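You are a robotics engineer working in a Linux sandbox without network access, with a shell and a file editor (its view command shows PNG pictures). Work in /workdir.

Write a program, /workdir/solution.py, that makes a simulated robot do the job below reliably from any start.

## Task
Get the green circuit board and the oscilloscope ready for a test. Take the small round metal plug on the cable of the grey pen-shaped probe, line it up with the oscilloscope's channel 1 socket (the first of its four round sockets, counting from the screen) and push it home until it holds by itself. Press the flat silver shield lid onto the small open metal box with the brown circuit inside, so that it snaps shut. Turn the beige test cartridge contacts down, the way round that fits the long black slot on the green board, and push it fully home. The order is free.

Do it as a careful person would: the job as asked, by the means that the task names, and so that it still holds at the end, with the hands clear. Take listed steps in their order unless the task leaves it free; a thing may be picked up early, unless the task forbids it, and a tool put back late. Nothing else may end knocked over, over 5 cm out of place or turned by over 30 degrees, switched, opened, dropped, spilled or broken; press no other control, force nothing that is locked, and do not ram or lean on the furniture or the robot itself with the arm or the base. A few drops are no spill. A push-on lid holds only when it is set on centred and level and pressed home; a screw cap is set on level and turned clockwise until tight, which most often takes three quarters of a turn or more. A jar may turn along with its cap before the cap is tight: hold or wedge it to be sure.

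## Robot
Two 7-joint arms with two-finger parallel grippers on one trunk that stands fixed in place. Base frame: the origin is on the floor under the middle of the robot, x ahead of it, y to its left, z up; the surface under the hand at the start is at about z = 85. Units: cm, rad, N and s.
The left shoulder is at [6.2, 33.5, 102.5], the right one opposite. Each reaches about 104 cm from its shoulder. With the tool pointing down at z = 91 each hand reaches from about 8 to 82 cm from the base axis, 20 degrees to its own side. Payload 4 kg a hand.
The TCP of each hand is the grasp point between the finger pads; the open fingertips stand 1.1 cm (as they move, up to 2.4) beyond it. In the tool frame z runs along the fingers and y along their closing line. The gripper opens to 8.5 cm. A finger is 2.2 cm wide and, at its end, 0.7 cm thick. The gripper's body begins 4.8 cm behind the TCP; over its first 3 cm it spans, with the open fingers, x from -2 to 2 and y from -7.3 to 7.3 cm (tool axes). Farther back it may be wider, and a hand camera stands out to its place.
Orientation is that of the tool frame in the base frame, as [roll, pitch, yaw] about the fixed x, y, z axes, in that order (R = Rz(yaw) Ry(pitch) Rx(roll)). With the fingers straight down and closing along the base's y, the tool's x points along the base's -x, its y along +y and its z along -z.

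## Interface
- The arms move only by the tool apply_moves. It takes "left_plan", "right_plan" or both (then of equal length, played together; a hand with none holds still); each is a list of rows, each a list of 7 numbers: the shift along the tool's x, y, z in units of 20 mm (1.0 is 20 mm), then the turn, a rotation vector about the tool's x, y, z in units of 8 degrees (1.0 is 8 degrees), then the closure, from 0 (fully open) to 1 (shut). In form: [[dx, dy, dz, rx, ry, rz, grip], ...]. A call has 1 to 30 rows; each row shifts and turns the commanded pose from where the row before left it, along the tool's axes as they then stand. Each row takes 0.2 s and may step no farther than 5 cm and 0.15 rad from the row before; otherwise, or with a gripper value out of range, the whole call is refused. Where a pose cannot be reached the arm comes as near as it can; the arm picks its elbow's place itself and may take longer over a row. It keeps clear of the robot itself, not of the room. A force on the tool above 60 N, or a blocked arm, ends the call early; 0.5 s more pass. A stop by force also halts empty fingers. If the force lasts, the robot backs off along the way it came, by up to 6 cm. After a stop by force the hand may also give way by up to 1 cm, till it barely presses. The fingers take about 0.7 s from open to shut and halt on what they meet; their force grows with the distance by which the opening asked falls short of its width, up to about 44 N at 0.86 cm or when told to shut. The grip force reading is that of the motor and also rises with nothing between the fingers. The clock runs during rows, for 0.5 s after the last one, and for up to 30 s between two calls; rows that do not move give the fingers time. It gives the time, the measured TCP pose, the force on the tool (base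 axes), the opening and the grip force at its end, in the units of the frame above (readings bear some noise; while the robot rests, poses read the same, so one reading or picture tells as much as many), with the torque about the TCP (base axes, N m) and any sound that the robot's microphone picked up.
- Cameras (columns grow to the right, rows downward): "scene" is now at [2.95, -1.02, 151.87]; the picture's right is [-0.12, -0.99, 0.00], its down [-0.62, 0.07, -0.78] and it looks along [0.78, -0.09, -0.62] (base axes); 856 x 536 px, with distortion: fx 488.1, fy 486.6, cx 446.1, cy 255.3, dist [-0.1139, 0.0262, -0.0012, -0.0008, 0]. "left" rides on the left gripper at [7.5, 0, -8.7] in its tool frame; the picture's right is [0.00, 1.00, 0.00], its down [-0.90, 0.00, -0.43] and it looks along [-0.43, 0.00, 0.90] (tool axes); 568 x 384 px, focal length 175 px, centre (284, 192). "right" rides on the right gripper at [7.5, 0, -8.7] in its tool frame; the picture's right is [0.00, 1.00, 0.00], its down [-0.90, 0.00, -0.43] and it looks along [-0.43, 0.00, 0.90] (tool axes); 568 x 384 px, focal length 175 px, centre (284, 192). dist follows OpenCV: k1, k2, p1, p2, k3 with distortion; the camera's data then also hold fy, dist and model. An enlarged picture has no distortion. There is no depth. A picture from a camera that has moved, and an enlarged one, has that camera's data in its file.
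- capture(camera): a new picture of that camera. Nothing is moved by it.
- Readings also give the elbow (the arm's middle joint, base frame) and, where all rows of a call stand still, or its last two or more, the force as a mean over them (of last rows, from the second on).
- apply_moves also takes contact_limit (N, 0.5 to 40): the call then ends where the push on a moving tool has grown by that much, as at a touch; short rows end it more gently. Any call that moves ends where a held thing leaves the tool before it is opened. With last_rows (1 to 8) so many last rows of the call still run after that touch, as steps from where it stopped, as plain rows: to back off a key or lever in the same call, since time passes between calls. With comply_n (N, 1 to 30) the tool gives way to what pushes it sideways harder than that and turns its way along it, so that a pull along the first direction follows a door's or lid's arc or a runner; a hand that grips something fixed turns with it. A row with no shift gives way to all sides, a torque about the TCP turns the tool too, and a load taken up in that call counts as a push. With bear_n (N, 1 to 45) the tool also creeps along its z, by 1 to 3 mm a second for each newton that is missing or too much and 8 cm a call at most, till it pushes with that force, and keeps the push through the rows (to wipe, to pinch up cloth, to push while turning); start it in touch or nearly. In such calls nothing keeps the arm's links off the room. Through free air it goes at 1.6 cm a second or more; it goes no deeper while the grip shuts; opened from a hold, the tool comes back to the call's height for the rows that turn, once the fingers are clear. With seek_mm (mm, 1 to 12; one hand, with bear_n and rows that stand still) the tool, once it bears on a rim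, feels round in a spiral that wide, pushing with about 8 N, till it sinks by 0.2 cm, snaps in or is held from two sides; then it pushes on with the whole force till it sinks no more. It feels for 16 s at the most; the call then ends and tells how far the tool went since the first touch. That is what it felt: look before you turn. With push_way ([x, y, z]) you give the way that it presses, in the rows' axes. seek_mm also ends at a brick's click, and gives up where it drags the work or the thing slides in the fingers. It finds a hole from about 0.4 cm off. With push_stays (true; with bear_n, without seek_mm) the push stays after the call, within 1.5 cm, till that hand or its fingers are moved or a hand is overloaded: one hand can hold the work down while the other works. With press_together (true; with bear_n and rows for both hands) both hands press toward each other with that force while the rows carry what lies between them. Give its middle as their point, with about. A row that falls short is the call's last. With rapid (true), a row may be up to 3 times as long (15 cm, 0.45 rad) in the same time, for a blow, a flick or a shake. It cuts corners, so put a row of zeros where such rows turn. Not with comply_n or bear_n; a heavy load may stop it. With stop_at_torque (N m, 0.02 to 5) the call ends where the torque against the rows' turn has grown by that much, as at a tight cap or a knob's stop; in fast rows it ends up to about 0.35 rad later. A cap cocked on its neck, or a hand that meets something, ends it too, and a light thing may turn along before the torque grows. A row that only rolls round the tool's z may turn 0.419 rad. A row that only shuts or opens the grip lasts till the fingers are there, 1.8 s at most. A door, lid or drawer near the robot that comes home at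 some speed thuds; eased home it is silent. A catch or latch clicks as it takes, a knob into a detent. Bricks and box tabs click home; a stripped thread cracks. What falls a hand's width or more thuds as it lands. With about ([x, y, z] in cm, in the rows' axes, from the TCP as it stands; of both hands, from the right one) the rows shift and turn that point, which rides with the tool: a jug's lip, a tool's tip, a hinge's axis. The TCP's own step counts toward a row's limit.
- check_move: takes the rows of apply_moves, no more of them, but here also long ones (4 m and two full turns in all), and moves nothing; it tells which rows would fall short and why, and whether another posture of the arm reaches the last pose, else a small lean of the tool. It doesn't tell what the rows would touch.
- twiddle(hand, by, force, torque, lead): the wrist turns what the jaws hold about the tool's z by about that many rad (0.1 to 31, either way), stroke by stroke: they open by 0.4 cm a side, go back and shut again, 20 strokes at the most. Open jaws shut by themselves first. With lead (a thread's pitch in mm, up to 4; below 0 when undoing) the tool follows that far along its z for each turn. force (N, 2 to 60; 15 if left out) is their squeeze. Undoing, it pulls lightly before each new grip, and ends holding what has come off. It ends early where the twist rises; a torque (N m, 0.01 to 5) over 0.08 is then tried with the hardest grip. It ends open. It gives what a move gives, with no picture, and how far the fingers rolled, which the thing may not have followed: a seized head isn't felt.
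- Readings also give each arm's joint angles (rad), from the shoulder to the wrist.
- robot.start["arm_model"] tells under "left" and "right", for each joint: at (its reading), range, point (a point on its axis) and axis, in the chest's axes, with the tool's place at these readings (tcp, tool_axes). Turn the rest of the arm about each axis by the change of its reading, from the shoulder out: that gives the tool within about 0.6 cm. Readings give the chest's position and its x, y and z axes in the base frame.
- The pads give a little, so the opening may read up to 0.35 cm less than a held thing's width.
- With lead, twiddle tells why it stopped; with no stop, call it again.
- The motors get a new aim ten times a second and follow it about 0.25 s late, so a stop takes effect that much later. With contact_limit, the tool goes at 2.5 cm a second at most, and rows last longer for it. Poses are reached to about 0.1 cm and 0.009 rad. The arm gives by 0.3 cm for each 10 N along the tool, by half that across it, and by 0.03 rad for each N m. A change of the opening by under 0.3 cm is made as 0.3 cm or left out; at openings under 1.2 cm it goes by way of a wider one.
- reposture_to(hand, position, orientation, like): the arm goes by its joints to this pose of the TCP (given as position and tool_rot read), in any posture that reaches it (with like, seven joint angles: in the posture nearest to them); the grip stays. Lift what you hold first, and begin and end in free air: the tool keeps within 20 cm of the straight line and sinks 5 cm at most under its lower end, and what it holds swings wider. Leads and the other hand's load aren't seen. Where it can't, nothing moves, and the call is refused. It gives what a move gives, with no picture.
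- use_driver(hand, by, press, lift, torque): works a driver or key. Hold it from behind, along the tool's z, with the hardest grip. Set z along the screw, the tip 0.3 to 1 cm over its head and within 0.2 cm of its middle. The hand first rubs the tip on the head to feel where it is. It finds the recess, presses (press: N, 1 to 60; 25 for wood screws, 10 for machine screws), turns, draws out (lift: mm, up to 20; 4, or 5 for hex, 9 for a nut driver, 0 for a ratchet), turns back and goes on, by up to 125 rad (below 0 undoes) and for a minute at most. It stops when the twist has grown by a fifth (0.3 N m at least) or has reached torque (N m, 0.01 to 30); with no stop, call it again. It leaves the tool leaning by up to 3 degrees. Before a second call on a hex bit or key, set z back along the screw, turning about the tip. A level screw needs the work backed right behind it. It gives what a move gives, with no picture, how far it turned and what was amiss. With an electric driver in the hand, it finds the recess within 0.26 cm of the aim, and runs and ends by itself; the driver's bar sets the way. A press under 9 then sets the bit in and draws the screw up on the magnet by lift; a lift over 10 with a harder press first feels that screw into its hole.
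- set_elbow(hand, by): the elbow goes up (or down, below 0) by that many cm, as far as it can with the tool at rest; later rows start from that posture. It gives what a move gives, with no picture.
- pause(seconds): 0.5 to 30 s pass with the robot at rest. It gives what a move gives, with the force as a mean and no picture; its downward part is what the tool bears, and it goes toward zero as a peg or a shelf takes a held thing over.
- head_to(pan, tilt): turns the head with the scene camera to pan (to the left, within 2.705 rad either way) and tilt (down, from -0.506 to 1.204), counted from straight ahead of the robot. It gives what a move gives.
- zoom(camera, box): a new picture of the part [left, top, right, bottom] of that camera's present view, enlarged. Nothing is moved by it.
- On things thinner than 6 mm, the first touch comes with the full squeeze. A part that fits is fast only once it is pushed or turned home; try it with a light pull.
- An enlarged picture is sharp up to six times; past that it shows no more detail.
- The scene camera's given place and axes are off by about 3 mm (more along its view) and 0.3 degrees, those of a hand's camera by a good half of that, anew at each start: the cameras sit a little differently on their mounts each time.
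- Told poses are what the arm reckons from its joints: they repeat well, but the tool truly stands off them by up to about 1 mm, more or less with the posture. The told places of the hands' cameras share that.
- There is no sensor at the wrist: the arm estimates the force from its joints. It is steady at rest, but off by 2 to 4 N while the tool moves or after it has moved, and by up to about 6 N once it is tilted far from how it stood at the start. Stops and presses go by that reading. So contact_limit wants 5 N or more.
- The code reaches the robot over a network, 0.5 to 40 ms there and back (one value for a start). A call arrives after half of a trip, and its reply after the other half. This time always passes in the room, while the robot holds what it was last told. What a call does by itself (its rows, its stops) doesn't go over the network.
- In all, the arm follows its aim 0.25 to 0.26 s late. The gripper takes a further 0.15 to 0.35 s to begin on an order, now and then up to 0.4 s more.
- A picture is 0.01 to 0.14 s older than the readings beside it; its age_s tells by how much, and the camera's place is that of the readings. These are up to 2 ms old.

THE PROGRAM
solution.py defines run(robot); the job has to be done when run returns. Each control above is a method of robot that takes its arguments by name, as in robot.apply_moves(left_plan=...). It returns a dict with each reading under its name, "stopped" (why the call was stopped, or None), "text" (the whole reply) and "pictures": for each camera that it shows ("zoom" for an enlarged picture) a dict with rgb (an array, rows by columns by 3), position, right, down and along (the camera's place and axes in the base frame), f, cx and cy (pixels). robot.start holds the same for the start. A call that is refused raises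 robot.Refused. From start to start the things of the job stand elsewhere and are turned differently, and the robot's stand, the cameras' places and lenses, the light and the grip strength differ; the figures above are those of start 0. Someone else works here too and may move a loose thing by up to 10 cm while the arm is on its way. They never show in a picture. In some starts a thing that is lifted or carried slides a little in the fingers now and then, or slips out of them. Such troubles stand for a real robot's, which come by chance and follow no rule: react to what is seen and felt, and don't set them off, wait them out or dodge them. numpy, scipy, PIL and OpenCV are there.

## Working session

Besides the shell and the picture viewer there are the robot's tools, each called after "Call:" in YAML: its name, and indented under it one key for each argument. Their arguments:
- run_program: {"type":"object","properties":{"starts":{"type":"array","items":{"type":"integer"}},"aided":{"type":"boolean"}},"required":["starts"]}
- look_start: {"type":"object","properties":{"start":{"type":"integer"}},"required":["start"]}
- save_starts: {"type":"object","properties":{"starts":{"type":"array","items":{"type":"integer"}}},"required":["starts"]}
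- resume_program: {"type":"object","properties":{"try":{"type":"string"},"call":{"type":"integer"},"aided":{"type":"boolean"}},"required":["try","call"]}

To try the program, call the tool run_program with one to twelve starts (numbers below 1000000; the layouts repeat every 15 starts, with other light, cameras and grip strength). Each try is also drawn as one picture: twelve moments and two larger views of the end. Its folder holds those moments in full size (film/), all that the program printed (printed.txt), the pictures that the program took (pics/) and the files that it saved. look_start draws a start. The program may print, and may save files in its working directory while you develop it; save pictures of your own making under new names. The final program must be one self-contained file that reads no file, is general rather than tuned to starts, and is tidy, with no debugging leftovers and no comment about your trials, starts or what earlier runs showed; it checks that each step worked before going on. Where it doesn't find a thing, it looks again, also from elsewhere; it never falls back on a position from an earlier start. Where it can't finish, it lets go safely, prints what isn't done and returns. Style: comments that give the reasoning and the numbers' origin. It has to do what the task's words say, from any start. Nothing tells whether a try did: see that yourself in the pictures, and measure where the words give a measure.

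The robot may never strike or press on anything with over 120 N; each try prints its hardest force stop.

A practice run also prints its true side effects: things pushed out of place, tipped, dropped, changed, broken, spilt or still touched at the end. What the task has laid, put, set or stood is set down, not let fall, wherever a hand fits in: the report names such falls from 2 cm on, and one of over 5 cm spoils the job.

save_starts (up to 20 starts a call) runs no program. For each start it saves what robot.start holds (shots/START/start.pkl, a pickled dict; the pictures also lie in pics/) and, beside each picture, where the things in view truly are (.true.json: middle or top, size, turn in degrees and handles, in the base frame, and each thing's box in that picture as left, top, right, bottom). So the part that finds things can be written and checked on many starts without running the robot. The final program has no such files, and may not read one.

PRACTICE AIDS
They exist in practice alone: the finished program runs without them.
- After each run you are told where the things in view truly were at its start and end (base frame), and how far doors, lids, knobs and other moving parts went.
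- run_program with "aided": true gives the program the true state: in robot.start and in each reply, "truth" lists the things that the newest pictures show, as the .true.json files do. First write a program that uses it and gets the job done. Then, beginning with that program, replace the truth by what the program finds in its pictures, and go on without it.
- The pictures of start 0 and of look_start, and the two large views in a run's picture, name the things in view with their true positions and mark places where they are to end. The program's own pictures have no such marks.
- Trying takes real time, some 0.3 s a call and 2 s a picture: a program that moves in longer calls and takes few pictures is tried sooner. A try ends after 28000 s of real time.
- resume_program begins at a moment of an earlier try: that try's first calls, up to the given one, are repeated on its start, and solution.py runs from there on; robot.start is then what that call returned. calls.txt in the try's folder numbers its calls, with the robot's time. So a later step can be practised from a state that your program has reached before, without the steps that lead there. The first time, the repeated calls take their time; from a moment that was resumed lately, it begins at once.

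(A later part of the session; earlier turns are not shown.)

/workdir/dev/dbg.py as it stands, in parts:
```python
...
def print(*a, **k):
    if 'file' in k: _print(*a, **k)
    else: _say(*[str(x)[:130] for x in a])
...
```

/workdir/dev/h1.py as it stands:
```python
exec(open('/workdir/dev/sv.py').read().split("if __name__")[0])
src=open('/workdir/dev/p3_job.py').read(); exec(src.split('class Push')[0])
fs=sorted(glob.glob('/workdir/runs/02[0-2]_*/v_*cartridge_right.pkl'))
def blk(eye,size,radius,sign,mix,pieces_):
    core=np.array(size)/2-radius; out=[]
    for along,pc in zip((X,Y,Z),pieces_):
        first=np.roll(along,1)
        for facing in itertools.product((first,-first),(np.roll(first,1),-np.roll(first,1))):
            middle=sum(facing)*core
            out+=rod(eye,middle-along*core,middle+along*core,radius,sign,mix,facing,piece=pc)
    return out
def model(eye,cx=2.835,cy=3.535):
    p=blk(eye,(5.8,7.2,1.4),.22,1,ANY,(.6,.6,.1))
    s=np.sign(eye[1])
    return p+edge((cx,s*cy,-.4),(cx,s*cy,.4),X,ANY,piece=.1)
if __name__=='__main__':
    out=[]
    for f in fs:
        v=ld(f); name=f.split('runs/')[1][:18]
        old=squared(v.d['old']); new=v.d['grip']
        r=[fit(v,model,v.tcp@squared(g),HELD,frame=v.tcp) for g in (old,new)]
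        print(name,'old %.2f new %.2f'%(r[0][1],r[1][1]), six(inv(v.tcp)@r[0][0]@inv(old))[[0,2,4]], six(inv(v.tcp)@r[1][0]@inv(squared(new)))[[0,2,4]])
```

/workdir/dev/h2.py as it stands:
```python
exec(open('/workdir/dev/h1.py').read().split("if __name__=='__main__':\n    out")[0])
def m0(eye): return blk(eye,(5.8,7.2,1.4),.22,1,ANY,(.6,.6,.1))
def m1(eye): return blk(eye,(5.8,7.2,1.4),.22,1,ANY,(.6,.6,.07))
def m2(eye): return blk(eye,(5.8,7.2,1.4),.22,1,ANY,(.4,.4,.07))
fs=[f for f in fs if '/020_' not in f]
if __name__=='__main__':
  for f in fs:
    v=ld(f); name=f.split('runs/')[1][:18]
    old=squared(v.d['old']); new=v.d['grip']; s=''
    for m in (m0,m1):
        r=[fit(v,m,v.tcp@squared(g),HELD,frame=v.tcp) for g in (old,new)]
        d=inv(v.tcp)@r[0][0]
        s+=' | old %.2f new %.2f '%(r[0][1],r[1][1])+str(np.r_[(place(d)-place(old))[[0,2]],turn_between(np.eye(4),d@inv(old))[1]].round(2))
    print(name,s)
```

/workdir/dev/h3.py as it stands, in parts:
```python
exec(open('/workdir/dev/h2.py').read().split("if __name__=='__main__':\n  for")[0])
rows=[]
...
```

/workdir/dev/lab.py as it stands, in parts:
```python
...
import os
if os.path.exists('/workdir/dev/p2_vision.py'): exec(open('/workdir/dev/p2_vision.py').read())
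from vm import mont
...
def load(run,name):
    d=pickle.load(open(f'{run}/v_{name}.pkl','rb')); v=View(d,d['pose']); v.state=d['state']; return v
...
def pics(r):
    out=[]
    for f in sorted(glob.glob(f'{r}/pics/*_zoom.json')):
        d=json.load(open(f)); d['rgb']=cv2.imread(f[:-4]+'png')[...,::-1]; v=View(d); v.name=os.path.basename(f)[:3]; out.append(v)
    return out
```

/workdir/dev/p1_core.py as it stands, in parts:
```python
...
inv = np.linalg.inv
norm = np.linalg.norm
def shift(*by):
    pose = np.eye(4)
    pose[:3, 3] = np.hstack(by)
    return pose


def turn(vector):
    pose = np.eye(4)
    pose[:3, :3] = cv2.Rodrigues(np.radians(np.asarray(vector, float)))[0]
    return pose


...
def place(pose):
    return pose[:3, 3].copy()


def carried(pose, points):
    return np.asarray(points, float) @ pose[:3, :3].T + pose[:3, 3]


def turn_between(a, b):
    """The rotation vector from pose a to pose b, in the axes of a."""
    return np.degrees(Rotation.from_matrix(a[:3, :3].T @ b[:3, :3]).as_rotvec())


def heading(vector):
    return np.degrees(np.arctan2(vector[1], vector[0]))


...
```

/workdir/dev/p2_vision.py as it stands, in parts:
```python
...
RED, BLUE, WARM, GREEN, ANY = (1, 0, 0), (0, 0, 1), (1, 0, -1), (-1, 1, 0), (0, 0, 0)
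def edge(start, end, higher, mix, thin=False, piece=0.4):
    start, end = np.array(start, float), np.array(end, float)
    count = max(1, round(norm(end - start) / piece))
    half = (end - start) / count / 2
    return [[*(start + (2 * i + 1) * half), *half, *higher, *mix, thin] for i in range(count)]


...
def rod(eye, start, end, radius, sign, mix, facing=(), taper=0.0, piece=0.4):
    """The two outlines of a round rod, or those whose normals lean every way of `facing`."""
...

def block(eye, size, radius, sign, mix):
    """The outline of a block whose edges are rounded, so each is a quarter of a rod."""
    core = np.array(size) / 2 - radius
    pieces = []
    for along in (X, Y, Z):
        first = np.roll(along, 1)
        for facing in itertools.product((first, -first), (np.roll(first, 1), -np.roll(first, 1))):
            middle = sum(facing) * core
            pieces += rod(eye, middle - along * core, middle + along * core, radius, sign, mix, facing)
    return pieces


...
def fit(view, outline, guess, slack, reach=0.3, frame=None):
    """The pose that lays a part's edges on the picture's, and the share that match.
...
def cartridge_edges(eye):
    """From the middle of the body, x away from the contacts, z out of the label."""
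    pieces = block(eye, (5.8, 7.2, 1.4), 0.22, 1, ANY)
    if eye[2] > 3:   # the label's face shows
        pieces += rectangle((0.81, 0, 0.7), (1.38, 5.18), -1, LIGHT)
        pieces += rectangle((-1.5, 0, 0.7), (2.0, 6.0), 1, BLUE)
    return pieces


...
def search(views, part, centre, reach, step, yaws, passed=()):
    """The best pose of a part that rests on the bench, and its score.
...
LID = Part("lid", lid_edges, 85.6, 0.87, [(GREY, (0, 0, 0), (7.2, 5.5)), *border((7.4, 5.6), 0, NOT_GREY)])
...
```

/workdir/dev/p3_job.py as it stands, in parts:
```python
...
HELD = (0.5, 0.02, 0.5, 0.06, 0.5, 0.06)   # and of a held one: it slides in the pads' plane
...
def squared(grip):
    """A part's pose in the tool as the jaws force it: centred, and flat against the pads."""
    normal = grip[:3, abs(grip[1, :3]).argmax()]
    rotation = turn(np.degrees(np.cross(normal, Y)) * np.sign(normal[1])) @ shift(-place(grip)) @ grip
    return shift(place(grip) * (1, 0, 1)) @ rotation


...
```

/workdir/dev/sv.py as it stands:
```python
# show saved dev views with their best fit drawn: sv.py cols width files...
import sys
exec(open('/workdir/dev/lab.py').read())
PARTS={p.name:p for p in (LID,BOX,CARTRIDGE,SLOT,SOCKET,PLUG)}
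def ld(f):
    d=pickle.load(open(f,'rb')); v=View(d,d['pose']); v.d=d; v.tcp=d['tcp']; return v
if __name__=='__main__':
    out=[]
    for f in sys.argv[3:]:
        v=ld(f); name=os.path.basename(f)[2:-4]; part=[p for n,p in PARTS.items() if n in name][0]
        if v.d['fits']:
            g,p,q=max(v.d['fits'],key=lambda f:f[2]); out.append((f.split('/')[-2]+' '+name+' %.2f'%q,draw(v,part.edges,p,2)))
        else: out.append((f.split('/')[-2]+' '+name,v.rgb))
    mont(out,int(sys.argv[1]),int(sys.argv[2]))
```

View /workdir/view/m.png

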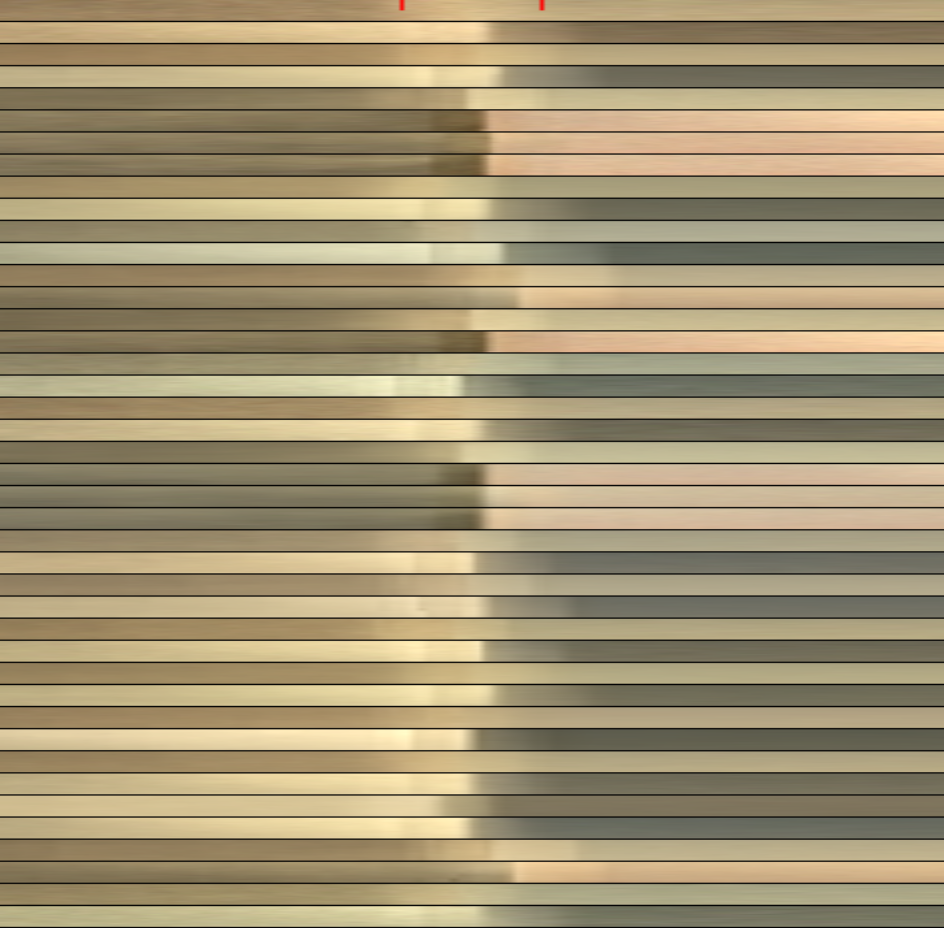

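```bash
cd /workdir/runs && for p in "left lid" "left cartridge" "right plug"; do echo $p; cat 02[12]_*/log.txt | grep -E "(SLID|grip) $p" | grep -o "match [0-9.]*" | sort | uniq -c | tr '\n' ' '; echo; done; cat 02[12]_*/log.txt | grep SLID | cut -c1-140
cat > /workdir/dev/h4.py <<'E'
exec(open('/workdir/dev/h2.py').read().split("if __name__=='__main__':\n  for")[0])
def mc(eye): return blk(eye,(5.8,7.2,1.4),.22,1,ANY,(.6,.6,.1))+edge((2.815,3.553,-.4),(2.815,3.553,.4),X,ANY,piece=.08)
def check(v,grip,m,thr=.72):
    down=v.tcp[2,:3]*(-1,0,-1); down/=max(norm(down),.1)
    def best(changes):
        fits=[fit(v,m,v.tcp@c@grip,HELD,frame=v.tcp) for c in changes]
        return max(fits,key=lambda f:f[1]-.04*norm(place(f[0])-place(v.tcp@grip)))
    sl=[shift(s*down) for s in (0,.35,.7,1.05)]
    p,q=best(sl)
    if q<thr: p,q=best(sl+[shift(x,0,z)@turn(a*Y) for x in (-.6,0,.6) for z in (-.6,0,.6) for a in range(-24,25,8)])
    return inv(v.tcp)@p,q
rng=np.random.default_rng(0)
if __name__=='__main__':
  for f in fs:
    v=ld(f); name=f.split('runs/')[1][:18]
    if v.tcp[2,2]>-.7: continue
    r=max([fit(v,mc,v.tcp@squared(g),HELD,frame=v.tcp) for g in (v.d['old'],v.d['grip'])],key=lambda f:f[1])
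    T=inv(v.tcp)@r[0]; s=''
    if r[1]<.7:
        g,q=check(v,squared(v.d['old']),mc); print(name,'BAD %.2f'%r[1],'->%.2f'%q,place(g),turn_between(np.eye(4),g@inv(v.d['old']))); continue
    down=v.tcp[2,:3]*(-1,0,-1); down/=norm(down)
    for k in range(4):
        c=shift(rng.uniform(0,1.2)*down+rng.uniform(-.2,.2)*X)@turn(Y*(rng.uniform(-20,20) if k==3 else rng.uniform(-1,1)))
        g,q=check(v,squared(inv(c)@T),mc); tip=lambda g:carried(g,(-4.5,0,0))
        s+=' | %.2f %.2f %4.1f'%(q,norm(tip(g)-tip(T)),turn_between(np.eye(4),g@inv(T))[1])
    print(name,'%.2f'%r[1],'%4.1f'%turn_between(np.eye(4),T@inv(v.d['old']))[1],s,flush=True)
E
time python3 /workdir/dev/h4.py
```

```text
left lid
      1 match 0.72       1 match 0.74       1 match 0.78       2 match 0.79       3 match 0.80       2 match 0.82       1 match 0.83       3 match 0.86       3 match 0.87       1 match 0.91       1 match 0.93       2 match 0.95       2 match 0.96       3 match 0.97       4 match 0.99       5 match 1.00 
left cartridge
      3 match 0.87       3 match 0.88      13 match 0.89      14 match 0.90       8 match 0.91       5 match 0.92       3 match 0.93       5 match 0.94 
right plug
      3 match 0.85       2 match 0.88       6 match 0.91       9 match 0.94      20 match 0.97       9 match 1.00 
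185.5 SLID right cartridge v29 [-0.18 -0.   -1.02] [ 0.   -0.06  0.1 ] match 0.48 46 open 1.41
269.0 SLID right cartridge v39 [-0.72 -0.   -0.68] [0.01 0.72 0.01] match 0.56 46 open 1.41
323.7 SLID right cartridge v44 [-0.34 -0.01 -0.49] [ 0.05  3.82 -0.08] match 0.80 46 open 1.41
 95.0 SLID left cartridge v15 [-0.38 -0.    0.19] [-0.03 -0.04  0.14] match 0.89 4 open 7.21
191.1 SLID right plug v29 [-0.12  0.01  0.19] [-0.09  3.45  0.08] match 1.00 4 open 1.49
125.8 SLID right cartridge v20 [ 0.56 -0.02 -0.14] [-0.03  0.8  -0.4 ] match 0.80 4 open 1.41
139.5 SLID right cartridge v21 [-0.56  0.03  0.07] [-0.08  0.93  0.23] match 0.84 4 open 1.41
113.3 SLID left cartridge v19 [-0.49  0.    0.26] [-0.04 -0.28 -0.01] match 0.93 4 open 7.19
134.3 SLID right cartridge v23 [-0.14 -0.01  0.46] [-0.15  0.19  0.  ] match 0.83 4 open 1.39
 94.7 SLID left cartridge v15 [-0.13 -0.    0.24] [ 0.06  0.67 -0.08] match 0.89 4 open 7.21
242.3 SLID right plug v28 [-0.52  0.01  0.36] [-0.15 -1.93  0.08] match 0.88 4 open 1.48
 98.0 SLID left cartridge v15 [-0.48  0.    0.47] [-0.07  0.3  -0.02] match 0.91 4 open 7.2
122.7 SLID right cartridge v20 [-0.03 -0.02 -0.64] [ -0.13 -23.57  -0.12] match 0.71 71 open 1.4
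139.9 SLID right cartridge v21 [0.06 0.05 0.62] [ 0.35 22.88  0.09] match 0.84 71 open 1.4
021_start30/v_20_h 0.81  0.1  | 0.81 0.00  0.0 | 0.81 0.00 -0.0 | 0.81 0.00 -0.0 | 0.76 1.57 18.0
021_start31/v_21_h 0.87 -0.1  | 0.87 0.00 -0.0 | 0.87 0.00 -0.0 | 0.89 0.00  0.0 | 0.87 0.00 -0.0
021_start34/v_22_h 0.90  0.1  | 0.90 0.00 -0.0 | 0.90 0.00 -0.0 | 0.90 0.00  0.0 | 0.90 0.00 -0.0
021_start34/v_23_h 0.91  0.9  | 0.91 0.00  0.0 | 0.91 0.00  0.0 | 0.91 0.00  0.0 | 0.73 0.47 -3.7
021_start34/v_28_h 0.90  0.4  | 0.90 0.00 -0.0 | 0.90 0.00  0.0 | 0.90 0.00  0.0 | 0.74 1.74 18.0
021_start34/v_29_h BAD 0.51 ->0.83 [ 1.01  -0.055  0.721] [ 0.188 16.097 -0.035]
021_start34/v_39_h BAD 0.43 ->0.88 [0.325 0.001 0.957] [ 0.094 16.15  -0.051]
021_start34/v_40_h BAD 0.46 ->0.79 [-0.087 -0.001  0.126] [ 0.023 10.275 -0.022]
021_start34/v_43_h BAD 0.59 ->0.89 [ 0.297 -0.018 -0.133] [ 0.09   9.868 -0.021]
021_start34/v_44_h BAD 0.61 ->0.83 [-0.012  0.001  0.559] [ 0.03  17.37   0.025]
021_start34/v_47_h BAD 0.49 ->0.77 [-0.075  0.01   0.441] [0.05  9.746 0.064]
021_start38/v_20_h 0.89 -0.4  | 0.89 0.00  0.0 | 0.89 0.00 -0.0 | 0.89 0.00 -0.0 | 0.89 0.09  1.7
021_start40/v_21_h 0.87 -0.1  | 0.87 0.00 -0.0 | 0.87 0.00 -0.0 | 0.87 0.00 -0.0 | 0.87 0.00 -0.0
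021_start43/v_20_h 0.84 -0.6  | 0.84 0.00 -0.0 | 0.84 0.00 -0.0 | 0.84 0.00  0.0 | 0.81 0.12 -1.5
022_start34/v_20_h 0.89  0.3  | 0.89 0.00 -0.0 | 0.89 0.00  0.0 | 0.89 0.00  0.0 | 0.89 0.00 -0.0
022_start47/v_20_h 0.87 -0.2  | 0.87 0.00 -0.0 | 0.87 0.00  0.0 | 0.87 0.00 -0.0 | 0.87 0.00  0.0
022_start48/v_20_h 0.84 -0.3  | 0.84 0.00 -0.0 | 0.84 0.00  0.0 | 0.84 0.00  0.0 | 0.84 0.00 -0.0
022_start49/v_20_h 0.91  0.5  | 0.91 0.00  0.0 | 0.91 0.00  0.0 | 0.91 0.00  0.0 | 0.91 0.00 -0.0
022_start49/v_21_h 0.90  0.9  | 0.90 0.00  0.0 | 0.90 0.00 -0.0 | 0.90 0.00  0.0 | 0.90 0.00 -0.0
022_start49/v_24_h 0.87  0.0  | 0.87 0.00 -0.0 | 0.87 0.00  0.0 | 0.87 0.00 -0.0 | 0.87 0.00  0.0
022_start50/v_20_h 0.89  0.2  | 0.89 0.00  0.0 | 0.89 0.00  0.0 | 0.89 0.00 -0.0 | 0.89 0.00 -0.0
022_start51/v_23_h 0.94  0.1  | 0.94 0.00  0.0 | 0.94 0.00  0.0 | 0.94 0.00  0.0 | 0.94 0.00 -0.0
022_start52/v_20_h 0.84 -0.2  | 0.84 0.00 -0.0 | 0.84 0.00 -0.0 | 0.84 0.00  0.0 | 0.84 0.00 -0.0
022_start54/v_20_h 0.89 -0.1  | 0.89 0.00 -0.0 | 0.89 0.00 -0.0 | 0.89 0.00  0.0 | 0.90 0.00  0.0
022_start56/v_19_h 0.81  0.1  | 0.81 0.00 -0.0 | 0.83 0.00  0.0 | 0.81 0.00 -0.0 | 0.81 0.00 -0.0
022_start57/v_20_h 0.84 -0.2  | 0.84 0.00 -0.0 | 0.84 0.00 -0.0 | 0.84 0.00  0.0 | 0.81 3.80 -44.1
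022_start57/v_21_h 0.90 23.6  | 0.90 0.00  0.0 | 0.90 0.00  0.0 | 0.89 0.00  0.0 | 0.70 1.85 15.7
022_start57/v_24_h 0.81  0.4  | 0.81 0.00  0.0 | 0.86 0.10  1.7 | 0.81 0.00 -0.0 | 0.81 0.00  0.0
022_start58/v_20_h 0.93 -0.4  | 0.93 0.00 -0.0 | 0.93 0.00  0.0 | 0.93 0.00  0.0 | 0.93 0.00 -0.0
022_start59/v_20_h 0.87  0.2  | 0.87 0.00 -0.0 | 0.87 0.00 -0.0 | 0.87 0.00 -0.0 | 0.87 0.00 -0.0
real	2m27.050s
user	2m27.090s
sys	0m0.100s
```

```bash
cd /workdir && python3 - <<'E'
s=open('dev/p2_vision.py').read()
s=s.replace('''def block(eye, size, radius, sign, mix):
    """The outline of a block whose edges are rounded, so each is a quarter of a rod."""
    core = np.array(size) / 2 - radius
    pieces = []
    for along in (X, Y, Z):
''','''def block(eye, size, radius, lengths):
    """The outline of a block whose edges are rounded, so each is a quarter of a rod.

    `lengths` are those of the pieces along x, y and z.
    """
    core = np.array(size) / 2 - radius
    pieces = []
    for along, piece in zip((X, Y, Z), lengths):
''')
s=s.replace("middle + along * core, radius, sign, mix, facing)","middle + along * core, radius, 1, ANY, facing, piece=piece)")
s=s.replace('''    pieces = block(eye, (5.8, 7.2, 1.4), 0.22, 1, ANY)
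    if eye[2] > 3:   # the label's face shows
''','''    if abs(eye[2]) < 3:
        # Edge-on, only the two ends and the crease between them tell where it is: many pieces there.
        crease = np.array([2.815, 3.553 * np.sign(eye[1]), 0])
        return (block(eye, (5.8, 7.2, 1.4), 0.22, (0.6, 0.6, 0.1))
                + edge(crease - 0.4 * Z, crease + 0.4 * Z, X, ANY, piece=0.08))
    pieces = block(eye, (5.8, 7.2, 1.4), 0.22, (0.4, 0.4, 0.4))
    if eye[2] > 0:   # the label's face shows
''')
open('dev/p2_vision.py','w').write(s)
E
cd runs; grep -H "locate socket head" 02[12]_*/log.txt | cut -c1-90 | head -30; grep -H "measure socket" 02[12]_*/log.txt | cut -c1-100 | awk 'NR%2==1' | head -30;  grep -l -E "left the|leaves|no longer held|slipped" */printed.txt */log.txt 2>/dev/null; for s in 50 51 56; do echo == $s; grep -n -B6 -A10 -m1 "STOP.*\(held\|left\|slip\)" 022_start$s/log.txt | cut -c1-200; done
```

```text
021_start30/log.txt:136.7 locate socket head [89.9  6.   0. ] 0.87
021_start31/log.txt:147.5 locate socket head [91.6  5.8  0. ] 0.83
021_start38/log.txt:137.3 locate socket head [89.7 -4.1  0. ] 0.79
021_start40/log.txt:139.6 locate socket head [90.4 10.2  0. ] 0.76
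021_start43/log.txt:140.5 locate socket head [89.   5.9  0. ] 0.84
022_start34/log.txt:145.7 locate socket head [89.5  6.   0. ] 0.82
022_start47/log.txt:141.9 locate socket head [90.3  1.   0. ] 0.82
022_start48/log.txt:146.8 locate socket head [89.   5.4  0. ] 0.84
022_start49/log.txt:171.1 locate socket head [90.6  5.8  0. ] 0.87
022_start50/log.txt:162.6 locate socket head [90.9  0.8  0. ] 0.79
022_start51/log.txt:151.6 locate socket head [90.4  6.   0. ] 0.79
022_start52/log.txt:136.7 locate socket head [89.6  6.   0. ] 0.81
022_start54/log.txt:138.8 locate socket head [90.2  6.5  0. ] 0.85
022_start56/log.txt:193.5 locate socket head [90.1 11.2  0. ] 0.82
022_start57/log.txt:174.4 locate socket head [90.3  5.5  0. ] 0.82
022_start58/log.txt:143.0 locate socket head [89.   5.5  0. ] 0.79
022_start59/log.txt:141.3 locate socket head [89.5  5.7  0. ] 0.85
021_start30/log.txt:168.6 measure socket v27 [89.9   5.87 88.26 -0.23] match [0.97]
021_start31/log.txt:180.1 measure socket v28 [89.88  5.86 88.21 -0.26] match [0.9]
021_start38/log.txt:170.5 measure socket v27 [89.93 -4.15 88.09 -0.23] match [0.93]
021_start40/log.txt:173.2 measure socket v28 [89.83 10.94 88.2  -0.21] match [0.98]
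021_start43/log.txt:174.5 measure socket v27 [89.87  5.86 88.2  -0.16] match [0.98]
022_start34/log.txt:179.1 measure socket v27 [89.85  5.93 88.41 -0.19] match [0.99]
022_start34/log.txt:221.5 measure socket v31 [89.88  5.9  88.35 -0.14] match [0.98]
022_start47/log.txt:174.8 measure socket v27 [89.9   0.82 88.23 -0.12] match [0.97]
022_start48/log.txt:178.6 measure socket v27 [89.89  5.8  88.15 -0.33] match [0.97]
022_start49/log.txt:204.6 measure socket v31 [89.84  5.92 88.07 -0.1 ] match [0.93]
022_start49/log.txt:238.1 measure socket v34 [89.86  5.91 88.08 -0.19] match [0.95]
022_start49/log.txt:259.6 measure socket v37 [89.84  5.9  88.09 -0.15] match [0.97]
022_start50/log.txt:209.7 measure socket v28 [89.87  0.83 88.1  -0.17] match [0.98]
022_start51/log.txt:198.6 measure socket v31 [89.85  5.83 88.16 -0.23] match [0.98]
022_start52/log.txt:183.9 measure socket v28 [89.89  5.73 88.21 -0.32] match [0.94]
022_start54/log.txt:185.8 measure socket v28 [89.87  5.79 88.16 -0.38] match [0.97]
022_start56/log.txt:241.2 measure socket v27 [89.93 10.78 88.27 -0.24] match [0.99]
022_start57/log.txt:221.8 measure socket v32 [89.85  5.85 88.19  0.  ] match [0.95]
022_start58/log.txt:191.9 measure socket v28 [89.93  5.89 88.29 -0.09] match [0.95]
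022_start59/log.txt:188.3 measure socket v28 [89.94  5.77 88.22 -0.07] match [0.94]
019_start4/printed.txt
022_start51/printed.txt
022_start56/printed.txt
022_start51/log.txt
022_start56/log.txt
== 50
5- 35.0 #31 Trouble: the lid is nowhere to be seen.
6- 36.8 locate lid head None 0.00
7- 46.1 locate lid head [73.2 32.7 90. ] 0.87
8- 52.3 locate lid v3 [72.5 32.6 90. ] 0.99
9- 52.3 measure lid v4 [72.55 32.63 85.61 90.14] match [1.  0.8]
10- 53.9 measure lid v5 [72.55 32.6  85.62 90.14] match [1.  0.8]
11: 59.6   call 53 STOP stopped in row 12 (left hand): the force on the tool changed by as much as was asked; the  []
12- 62.3 seize lid call 55 opening 7.36 grip 29.1 F [1.9 0.3 0.3] tcp z 86.88 in tool [-0.    0.03  1.26]
13- 64.5 grip left lid v6 [-0.01  0.   -0.02] [-0.12 -0.02  0.07] match 0.95 4 open 7.36
14- 64.5 locate box head [  64.9   28.6 -136. ] 0.79
15- 70.8 locate box v7 [  64.3   28.4 -134. ] 0.89
16- 70.8 measure box v8 [  64.31   28.43   87.42 -134.11] match [0.93]
17- 72.9 grip left lid v9 [-0.02  0.01  0.04] [ 0.03 -0.29  0.03] match 1.00 4 open 7.36
18- 76.5 lined up lid call 66 [ 0.04  0.03  0.3   0.14 -0.   -0.08] twist 141 strain 0.81 lean 0 q7 -126
19- 77.8    push d 0.09 [-0.01  0.05 -0.09  0.14 -0.   -0.08] F [-1.1 -0.9 -0.8] left F 
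20- 79.2    push d 0.17 [ 0.01  0.05 -0.17  0.43  0.07 -0.2 ] F [ 0.1 -0.9  4.3] left F 
21- 80.5    push d 0.19 [-0.02  0.06 -0.19  0.54  0.07 -0.2 ] F [-1.4 -0.8 10.2] left F 
== 51
1-  5.8 camera left [ 0.04  0.03 -0.53] match 0.93
2- 13.9 camera right [-0.15  0.1  -0.1 ] match 1.00
3- 25.3 locate lid head [72.6 37.7 90. ] 0.97
4- 31.6 locate lid v3 [72.4 37.5 90. ] 0.99
5- 31.6 measure lid v4 [72.39 37.51 85.55 90.13] match [1.   0.83]
6- 33.2 measure lid v5 [72.41 37.52 85.58 90.18] match [1.   0.82]
7: 38.7   call 28 STOP stopped in row 11 (left hand): the force on the tool changed by as much as was asked; the  []
8- 41.9 seize lid call 30 opening 7.37 grip 32.4 F [ 0.3  0.1 -0.3] tcp z 86.78 in tool [0.01 0.1  1.2 ]
9- 44.1 grip left lid v6 [ 0.   -0.    0.02] [ 0.13 -0.14 -0.18] match 0.91 4 open 7.37
10- 44.1 locate box head [63.5 26.8 -4. ] 0.82
11- 49.5 locate box v7 [63.5 26.6 -2. ] 0.88
12- 49.5 measure box v8 [63.51 26.61 87.4  -2.74] match [0.95]
13- 51.5 grip left lid v9 [-0. -0.  0.] [0.01 0.01 0.03] match 0.80 4 open 7.37
14- 55.1 lined up lid call 41 [ 0.03 -0.03  0.36 -0.04  0.07  0.07] twist -86 strain 0.49 lean 0 q7 77
15- 56.4    push d 0.02 [ 0.02 -0.04 -0.02 -0.04  0.07  0.07] F [0.  1.6 0.3] left F 
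16- 57.7    push d 0.20 [ 0.07 -0.06 -0.2  -0.04  0.07  0.07] F [-1.8  0.6  5.6] left F 
17- 59.0    push d 0.22 [ 0.09 -0.06 -0.22 -0.1  -0.17  0.07] F [-2.   0.2  9.8] left F 
== 56
1-  5.8 camera left [-0.31 -0.02  0.13] match 1.00
2- 13.9 camera right [-0.02  0.07  0.03] match 0.81
3- 25.4 locate lid head [72.3 42.9 90. ] 0.99
4- 31.8 locate lid v3 [72.5 42.5 90. ] 0.98
5- 31.8 measure lid v4 [72.49 42.48 85.59 90.08] match [1.   0.83]
6- 33.4 measure lid v5 [72.47 42.47 85.59 90.06] match [1.   0.83]
7: 38.7   call 28 STOP stopped in row 10 (left hand): the force on the tool changed by as much as was asked; the  []
8- 41.8 seize lid call 30 opening 7.36 grip 22.9 F [0.2 0.7 1.1] tcp z 86.81 in tool [0.01 0.   1.22]
9- 44.0 grip left lid v6 [ 0.01 -0.    0.  ] [ 0.07 -0.01 -0.15] match 1.00 4 open 7.36
10- 44.0 locate box head [  52.2   29.8 -168. ] 0.81
11- 49.5 locate box v7 [  52.3   29.5 -166. ] 0.90
12- 49.5 measure box v8 [  52.32   29.44   87.37 -166.26] match [0.9]
13- 51.5   call 37 STOP stopped in row 6 (left hand): the held thing left the tool; the commanded pose is now the  []
14- 51.5 #37 Trouble: stopped in row 6 (left hand): the held thing left the tool; the commanded pose is now the measured one.
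15- 61.7 locate lid v9 None 0.00
16- 75.2 locate lid head None 0.00
17- 84.6 locate lid head None 0.00
```

```bash
cd /workdir/runs; grep -B8 -A12 "held thing left" 022_start51/log.txt | cut -c1-200; echo; grep -B5 -A3 "held thing left" 019_start4/printed.txt | cut -c1-200; echo; grep -c "" */printed.txt | wc -l; for d in 019* 02[0-2]_*; do echo -n "$d "; grep -h -E "^ *[0-9.]+ SLID" $d/log.txt $d/printed.txt 2>/dev/null | awk '{printf "%s:%s:%s(%s %s %s) ", $1,$3,$4,$6,$7,$8}'; echo; done
```

```text
 61.4    push d 0.29 [ 0.07 -0.08 -0.29 -0.1  -0.05  0.07] F [-0.4  0.   6.8] left F 
 62.4    push d 0.29 [ 0.04 -0.07 -0.29 -0.1  -0.05  0.07] F [ 1.5 -0.5  2.8] left F 
 64.8 DONE lid call 50 by sight moved [-0.02  0.01  0.01  0.2   0.14  0.02] match 0.93 at [63.53 26.56 87.57]
 65.5 locate cartridge head [88.3 49.3  0. ] 0.93
 73.1 locate cartridge v11 [87.8 49.   0. ] 0.93
 73.1 measure cartridge v12 [87.75 48.99 85.88  0.04] match [0.93]
 74.6 measure cartridge v13 [87.76 49.01 85.87  0.03] match [0.98]
 80.0   call 61 STOP stopped in row 10 (left hand): the force on the tool changed by as much as was asked; the  []
 80.8   call 62 STOP stopped in row 3 (left hand): the held thing left the tool; the commanded pose is now the  []
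 80.8 #62 Trouble: stopped in row 3 (left hand): the held thing left the tool; the commanded pose is now the measured one.
 85.6 locate cartridge v14 [87.76 49.01  0.  ] 0.92
 85.6 measure cartridge v15 [87.75 48.99 85.91 -0.07] match [0.93]
 87.2 measure cartridge v16 [87.77 49.01 85.88 -0.02] match [0.97]
 92.4   call 73 STOP stopped in row 9 (left hand): the force on the tool changed by as much as was asked; the c []
 95.1 seize cartridge call 75 opening 7.19 grip 33.1 F [-0.4 -0.1 -0.2] tcp z 87.23 in tool [-0.36  0.    1.38]
 97.5 grip left cartridge v17 [ 0.02 -0.   -0.01] [-0.11  0.42  0.03] match 0.94 4 open 7.19
 97.5 locate slot head [60.2  5.   0. ] 0.87
110.1 grip left cartridge v18 [-0.01 -0.    0.01] [ 0.1  -0.32 -0.02] match 0.89 4 open 7.19
113.3 SLID left cartridge v19 [-0.49  0.    0.26] [-0.04 -0.28 -0.01] match 0.93 4 open 7.19
118.5 seize cartridge call 89 opening 1.39 grip 33.2 F [2.8 2.2 2. ] tcp z 93.20 in tool [-0.04  0.02  1.62]
121.5 grip right cartridge v20 [ 0.02  0.01 -0.07] [ 0.11  0.32 -0.08] match 0.83 4 open 1.39
132.5 locate slot v21 [60.1  4.8  0. ] 0.88

 41.4 locate box head [47.1  6.4 -2. ] 0.81
 44.8   call 34   ['left hand out of reach, approached as far as the arm can: row 4 (row 4: joint 4 at its end (1 is at the shoulder); short by 1.4 cm and 0.0 rad)']
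Trouble: the left hand cannot reach [ 73.  37. 104.].
 45.5   call 35   ['left hand out of reach, approached as far as the arm can: row 1 (row 1: joint 4 at its end (1 is at the shoulder); short by 1.1 cm and 0.0 rad)']
Trouble: the left hand cannot reach [ 72.  37. 104.].
 53.2   call 37 STOP stopped in row 12 (left hand): the held thing left the tool; the commanded pose is now the measured one ['heard: thud']
Trouble: the left hand was stopped: stopped in row 12 (left hand): the held thing left the tool; the commanded pose is now the measured one.
 69.5 locate lid head None 0.00
 78.8 locate lid head None 0.00
Trouble: the lid is nowhere to be seen.

55
019_start0 
019_start16 
019_start4 
020_start16 
020_start17 
020_start19 
020_start28 
021_start30 
021_start31 
021_start34 185.5:right:cartridge([-0.18 -0. -1.02]) 269.0:right:cartridge([-0.72 -0. -0.68]) 323.7:right:cartridge([-0.34 -0.01 -0.49]) 
021_start38 
021_start40 
021_start43 95.0:left:cartridge([-0.38 -0. 0.19]) 191.1:right:plug([-0.12 0.01 0.19]) 
022_start34 
022_start47 
022_start48 
022_start49 125.8:right:cartridge([ 0.56 -0.02) 139.5:right:cartridge([-0.56 0.03 0.07]) 
022_start50 
022_start51 113.3:left:cartridge([-0.49 0. 0.26]) 134.3:right:cartridge([-0.14 -0.01 0.46]) 
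022_start52 94.7:left:cartridge([-0.13 -0. 0.24]) 
022_start54 
022_start56 242.3:right:plug([-0.52 0.01 0.36]) 
022_start57 98.0:left:cartridge([-0.48 0. 0.47]) 122.7:right:cartridge([-0.03 -0.02 -0.64]) 139.9:right:cartridge([0.06 0.05 0.62]) 
022_start58 
022_start59 
```

Call:
look_start:
  start: 4

```text
time: 0.0
left_position: [32.24, 19.28, 124.84]
left_tool_rot: [-3.14, 0.002, 3.141]
left_wrist_force: [0.0, 0.0, 0.0]
left_wrist_torque: [0.0, 0.0, 0.0]
left_opening: 8.52
left_grip_force: 0.0
left_joint angles: [0.492, 0.003, 0.016, 1.201, -0.002, 1.934, 2.665]
left_elbow: [6.4, 33.39, 144.6]
right_position: [35.07, -13.56, 122.7]
right_tool_rot: [-3.141, 0.0, 3.142]
right_wrist_force: [0.0, 0.0, 0.0]
right_wrist_torque: [0.0, 0.0, 0.0]
right_opening: 8.52
right_grip_force: 0.1
right_joint angles: [0.572, 0.12, -0.016, 1.147, 0.002, 1.876, 2.553]
right_elbow: [10.51, -30.69, 144.31]
chest position: [-0.01, -0.01, 102.47]
chest axes: [[1.0, 0.0, 0.0], [0.0, 1.0, 0.0], [0.0, 0.0, 1.0]]
head pan, tilt: [-0.026, 0.613]
pictures: runs/023_start4/pics/000_scene.png, runs/023_start4/pics/000_right.png, runs/023_start4/pics/000_left.png
```

View /workdir/runs/023_start4/pics/000_scene.png

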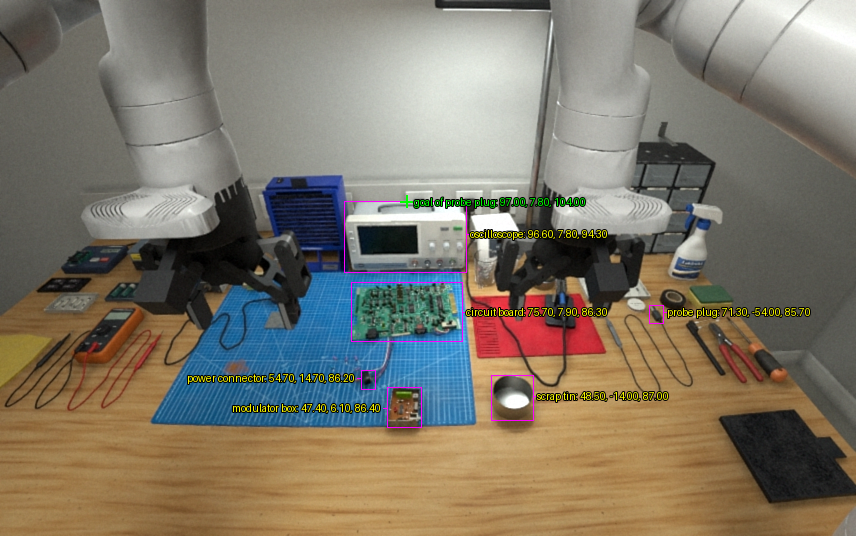

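```bash
cd /workdir; python3 - <<'E'
import json,glob
for s in (4,0):
    seen={}
    for f in glob.glob(f'shots/{s}/pics/*.true.json'):
        d=json.load(open(f))
        for t in (d if isinstance(d,list) else d.get('things',d)):
            seen[t['name'] if isinstance(t,dict) else t]=t
    print(s)
    for k,t in seen.items(): print('  ',{a:b for a,b in t.items() if a!='box'} if isinstance(t,dict) else t)
E
ls runs/022_start49 runs/022_start49/film; tail -30 runs/022_start49/printed.txt
```

```text
4
   {'name': 'probe plug', 'centre': [71.3, -54.0, 85.7], 'size': [1.5, 1.5, 4.4], 'yaw': -90.0, 'tilt': 90, 'foot_top_z': [85.0, 86.5]}
   {'name': 'oscilloscope', 'centre': [96.6, 7.8, 94.3], 'size': [31.2, 18.7, 13.7], 'yaw': -90.0, 'tilt': 90, 'foot_top_z': [85.0, 103.7]}
   {'name': 'modulator box', 'centre': [47.4, 6.1, 86.4], 'size': [7.1, 6.0, 2.3], 'yaw': 178.0, 'tilt': 0, 'foot_top_z': [85.2, 87.5]}
   {'name': 'circuit board', 'centre': [75.7, 7.9, 86.3], 'size': [19.9, 25.4, 2.1], 'yaw': 6.0, 'tilt': 0, 'foot_top_z': [85.2, 87.3]}
   {'name': 'scrap tin', 'centre': [48.5, -14.0, 87.0], 'size': [7.6, 7.6, 4.0], 'yaw': -90.0, 'tilt': 0, 'foot_top_z': [85.0, 89.0]}
   {'name': 'power connector', 'centre': [54.7, 14.7, 86.2], 'size': [3.8, 1.8, 1.4], 'yaw': -161.0, 'tilt': 90, 'foot_top_z': [85.2, 87.1]}
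0
   {'name': 'probe plug', 'centre': [71.3, -54.0, 85.7], 'size': [1.5, 1.5, 4.4], 'yaw': -90.0, 'tilt': 90, 'foot_top_z': [85.0, 86.5]}
   {'name': 'oscilloscope', 'centre': [96.7, 7.8, 94.3], 'size': [31.2, 18.7, 13.7], 'yaw': -90.0, 'tilt': 90, 'foot_top_z': [85.0, 103.7]}
   {'name': 'modulator box', 'centre': [64.5, 37.0, 86.4], 'size': [7.1, 6.0, 2.3], 'yaw': -173.0, 'tilt': 0, 'foot_top_z': [85.2, 87.5]}
   {'name': 'circuit board', 'centre': [57.8, 4.2, 86.3], 'size': [19.9, 25.4, 2.1], 'yaw': -84.0, 'tilt': 0, 'foot_top_z': [85.2, 87.3]}
   {'name': 'scrap tin', 'centre': [48.5, -14.0, 87.0], 'size': [7.6, 7.6, 4.0], 'yaw': -90.0, 'tilt': 0, 'foot_top_z': [85.0, 89.0]}
   {'name': 'reset button', 'centre': [48.4, -4.1, 86.7], 'handles': [[48.4, -4.1, 87.3]], 'moves': 'slides', 'axis': [0.0, 0.0, -1.0], 'now': -0.0, 'shut_open': [0.0, 0.2]}
   {'name': 'board power switch', 'centre': [47.0, 10.9, 87.3], 'handles': [[47.0, 10.9, 87.5]], 'moves': 'slides', 'axis': [1.0, 0.1, 0.0], 'now': 0.0, 'shut_open': [0.0, 0.5]}
runs/022_start49:
calls.txt
film
film.png
log.txt
pics
printed.txt
solution.py
v_01_fingers_left.pkl
v_02_fingers_right.pkl
v_03_wide_lid.pkl
v_04_at_lid.pkl
v_05_at_lid.pkl
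v_06_held_lid_left.pkl
v_07_wide_box.pkl
v_08_at_box.pkl
v_09_held_lid_left.pkl
v_10_done_lid.pkl
v_11_wide_cartridge.pkl
v_12_at_cartridge.pkl
v_13_at_cartridge.pkl
v_14_held_cartridge_left.pkl
v_15_held_cartridge_left.pkl
v_16_held_cartridge_left.pkl
v_17_held_cartridge_right.pkl
v_18_wide_slot.pkl
v_19_at_slot.pkl
v_20_held_cartridge_right.pkl
v_21_held_cartridge_right.pkl
v_22_wide_slot.pkl
v_23_at_slot.pkl
v_24_held_cartridge_right.pkl
v_25_done_cartridge.pkl
v_26_wide_plug.pkl
v_27_at_plug.pkl
v_28_at_plug.pkl
v_29_held_plug_right.pkl
v_30_wide_socket.pkl
v_31_at_socket.pkl
v_32_wide_socket.pkl
v_33_at_socket.pkl
v_34_at_socket.pkl
v_35_wide_socket.pkl
v_36_at_socket.pkl
v_37_at_socket.pkl
v_38_held_plug_right.pkl
v_39_held_plug_right.pkl
v_40_done_plug.pkl

runs/022_start49/film:
00_0s.png
01_20s.png
02_39s.png
03_60s.png
04_78s.png
05_99s.png
06_131s.png
07_155s.png
08_185s.png
09_218s.png
10_258s.png
11_291s.png
147.6 #106 Trouble: the cartridge did not snap home.
224.0 #160 Trouble: the right hand cannot reach [83.  6. 92.].
226.0 #162 Trouble: the right hand cannot reach [81.  6. 95.].
244.0 #177 Trouble: the right hand cannot reach [84.  6. 90.].
246.3 #179 Trouble: the right hand cannot reach [81.  6. 95.].
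290.9 #215 All three steps are done.
```

```bash
cd /workdir/runs; cat > /workdir/dev/h5.py <<'E'
exec(open('/workdir/dev/sv.py').read().split("if __name__")[0])
import copy
for r in sorted(glob.glob('/workdir/runs/022_*')):
    tiles=[v for v in pics(r) if v.pose[2,3]>140][:6]
    s=r[-7:]
    for part in (LID,):
        for lift in (0,2.2):
            p=copy.copy(part); p.height+=lift; passed=[]
            for k in range(3):
                pose,_=search(tiles,p,(64,0),(32,75),.3,range(0,180,10),passed)
                pose,sc=search(tiles,p,place(pose),(.8,.8),.1,heading(pose[:,0])+np.arange(-10,11,2)); passed.append(place(pose))
                s+=' %.2f(%.0f,%.0f)'%(sc,*place(pose)[:2])
            s+=' |'
    print(s,flush=True)
E
time python3 /workdir/dev/h5.py
```

```text
start34 0.98(72,37) 0.83(51,-14) 0.80(48,-14) | 0.98(70,36) 0.87(49,-14) 0.84(83,48) |
start47 0.93(73,33) 0.83(51,-20) 0.82(49,-20) | 0.96(70,32) 0.86(49,-19) 0.83(72,75) |
start48 0.99(72,37) 0.86(50,-15) 0.80(86,48) | 0.99(70,36) 0.90(49,-14) 0.85(83,47) |
start49 0.94(73,38) 0.84(51,-15) 0.81(89,51) | 0.97(71,36) 0.88(50,-14) 0.80(84,48) |
start50 0.86(73,33) 0.83(52,-20) 0.80(70,-5) | 0.90(71,32) 0.86(50,-19) 0.84(73,74) |
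start51 0.97(73,38) 0.80(51,-15) 0.80(70,1) | 0.98(70,37) 0.87(50,-14) 0.78(71,-27) |
start52 0.99(72,38) 0.82(51,-14) 0.81(69,1) | 0.99(70,36) 0.86(49,-14) 0.83(83,48) |
start54 0.93(72,38) 0.84(51,-14) 0.80(70,1) | 0.94(70,37) 0.88(50,-14) 0.81(84,48) |
start56 0.99(72,43) 0.81(51,-9) 0.80(72,4) | 0.98(70,42) 0.86(50,-9) 0.79(70,3) |
start57 0.97(73,37) 0.83(49,-15) 0.82(89,50) | 0.99(70,36) 0.85(49,-14) 0.82(47,-15) |
start58 0.99(72,37) 0.84(50,-15) 0.78(72,-29) | 0.98(70,36) 0.89(48,-15) 0.84(83,47) |
start59 0.97(72,37) 0.85(51,-15) 0.82(88,50) | 0.98(70,36) 0.90(49,-14) 0.80(83,47) |
real	1m22.244s
user	1m18.316s
sys	0m3.481s
```

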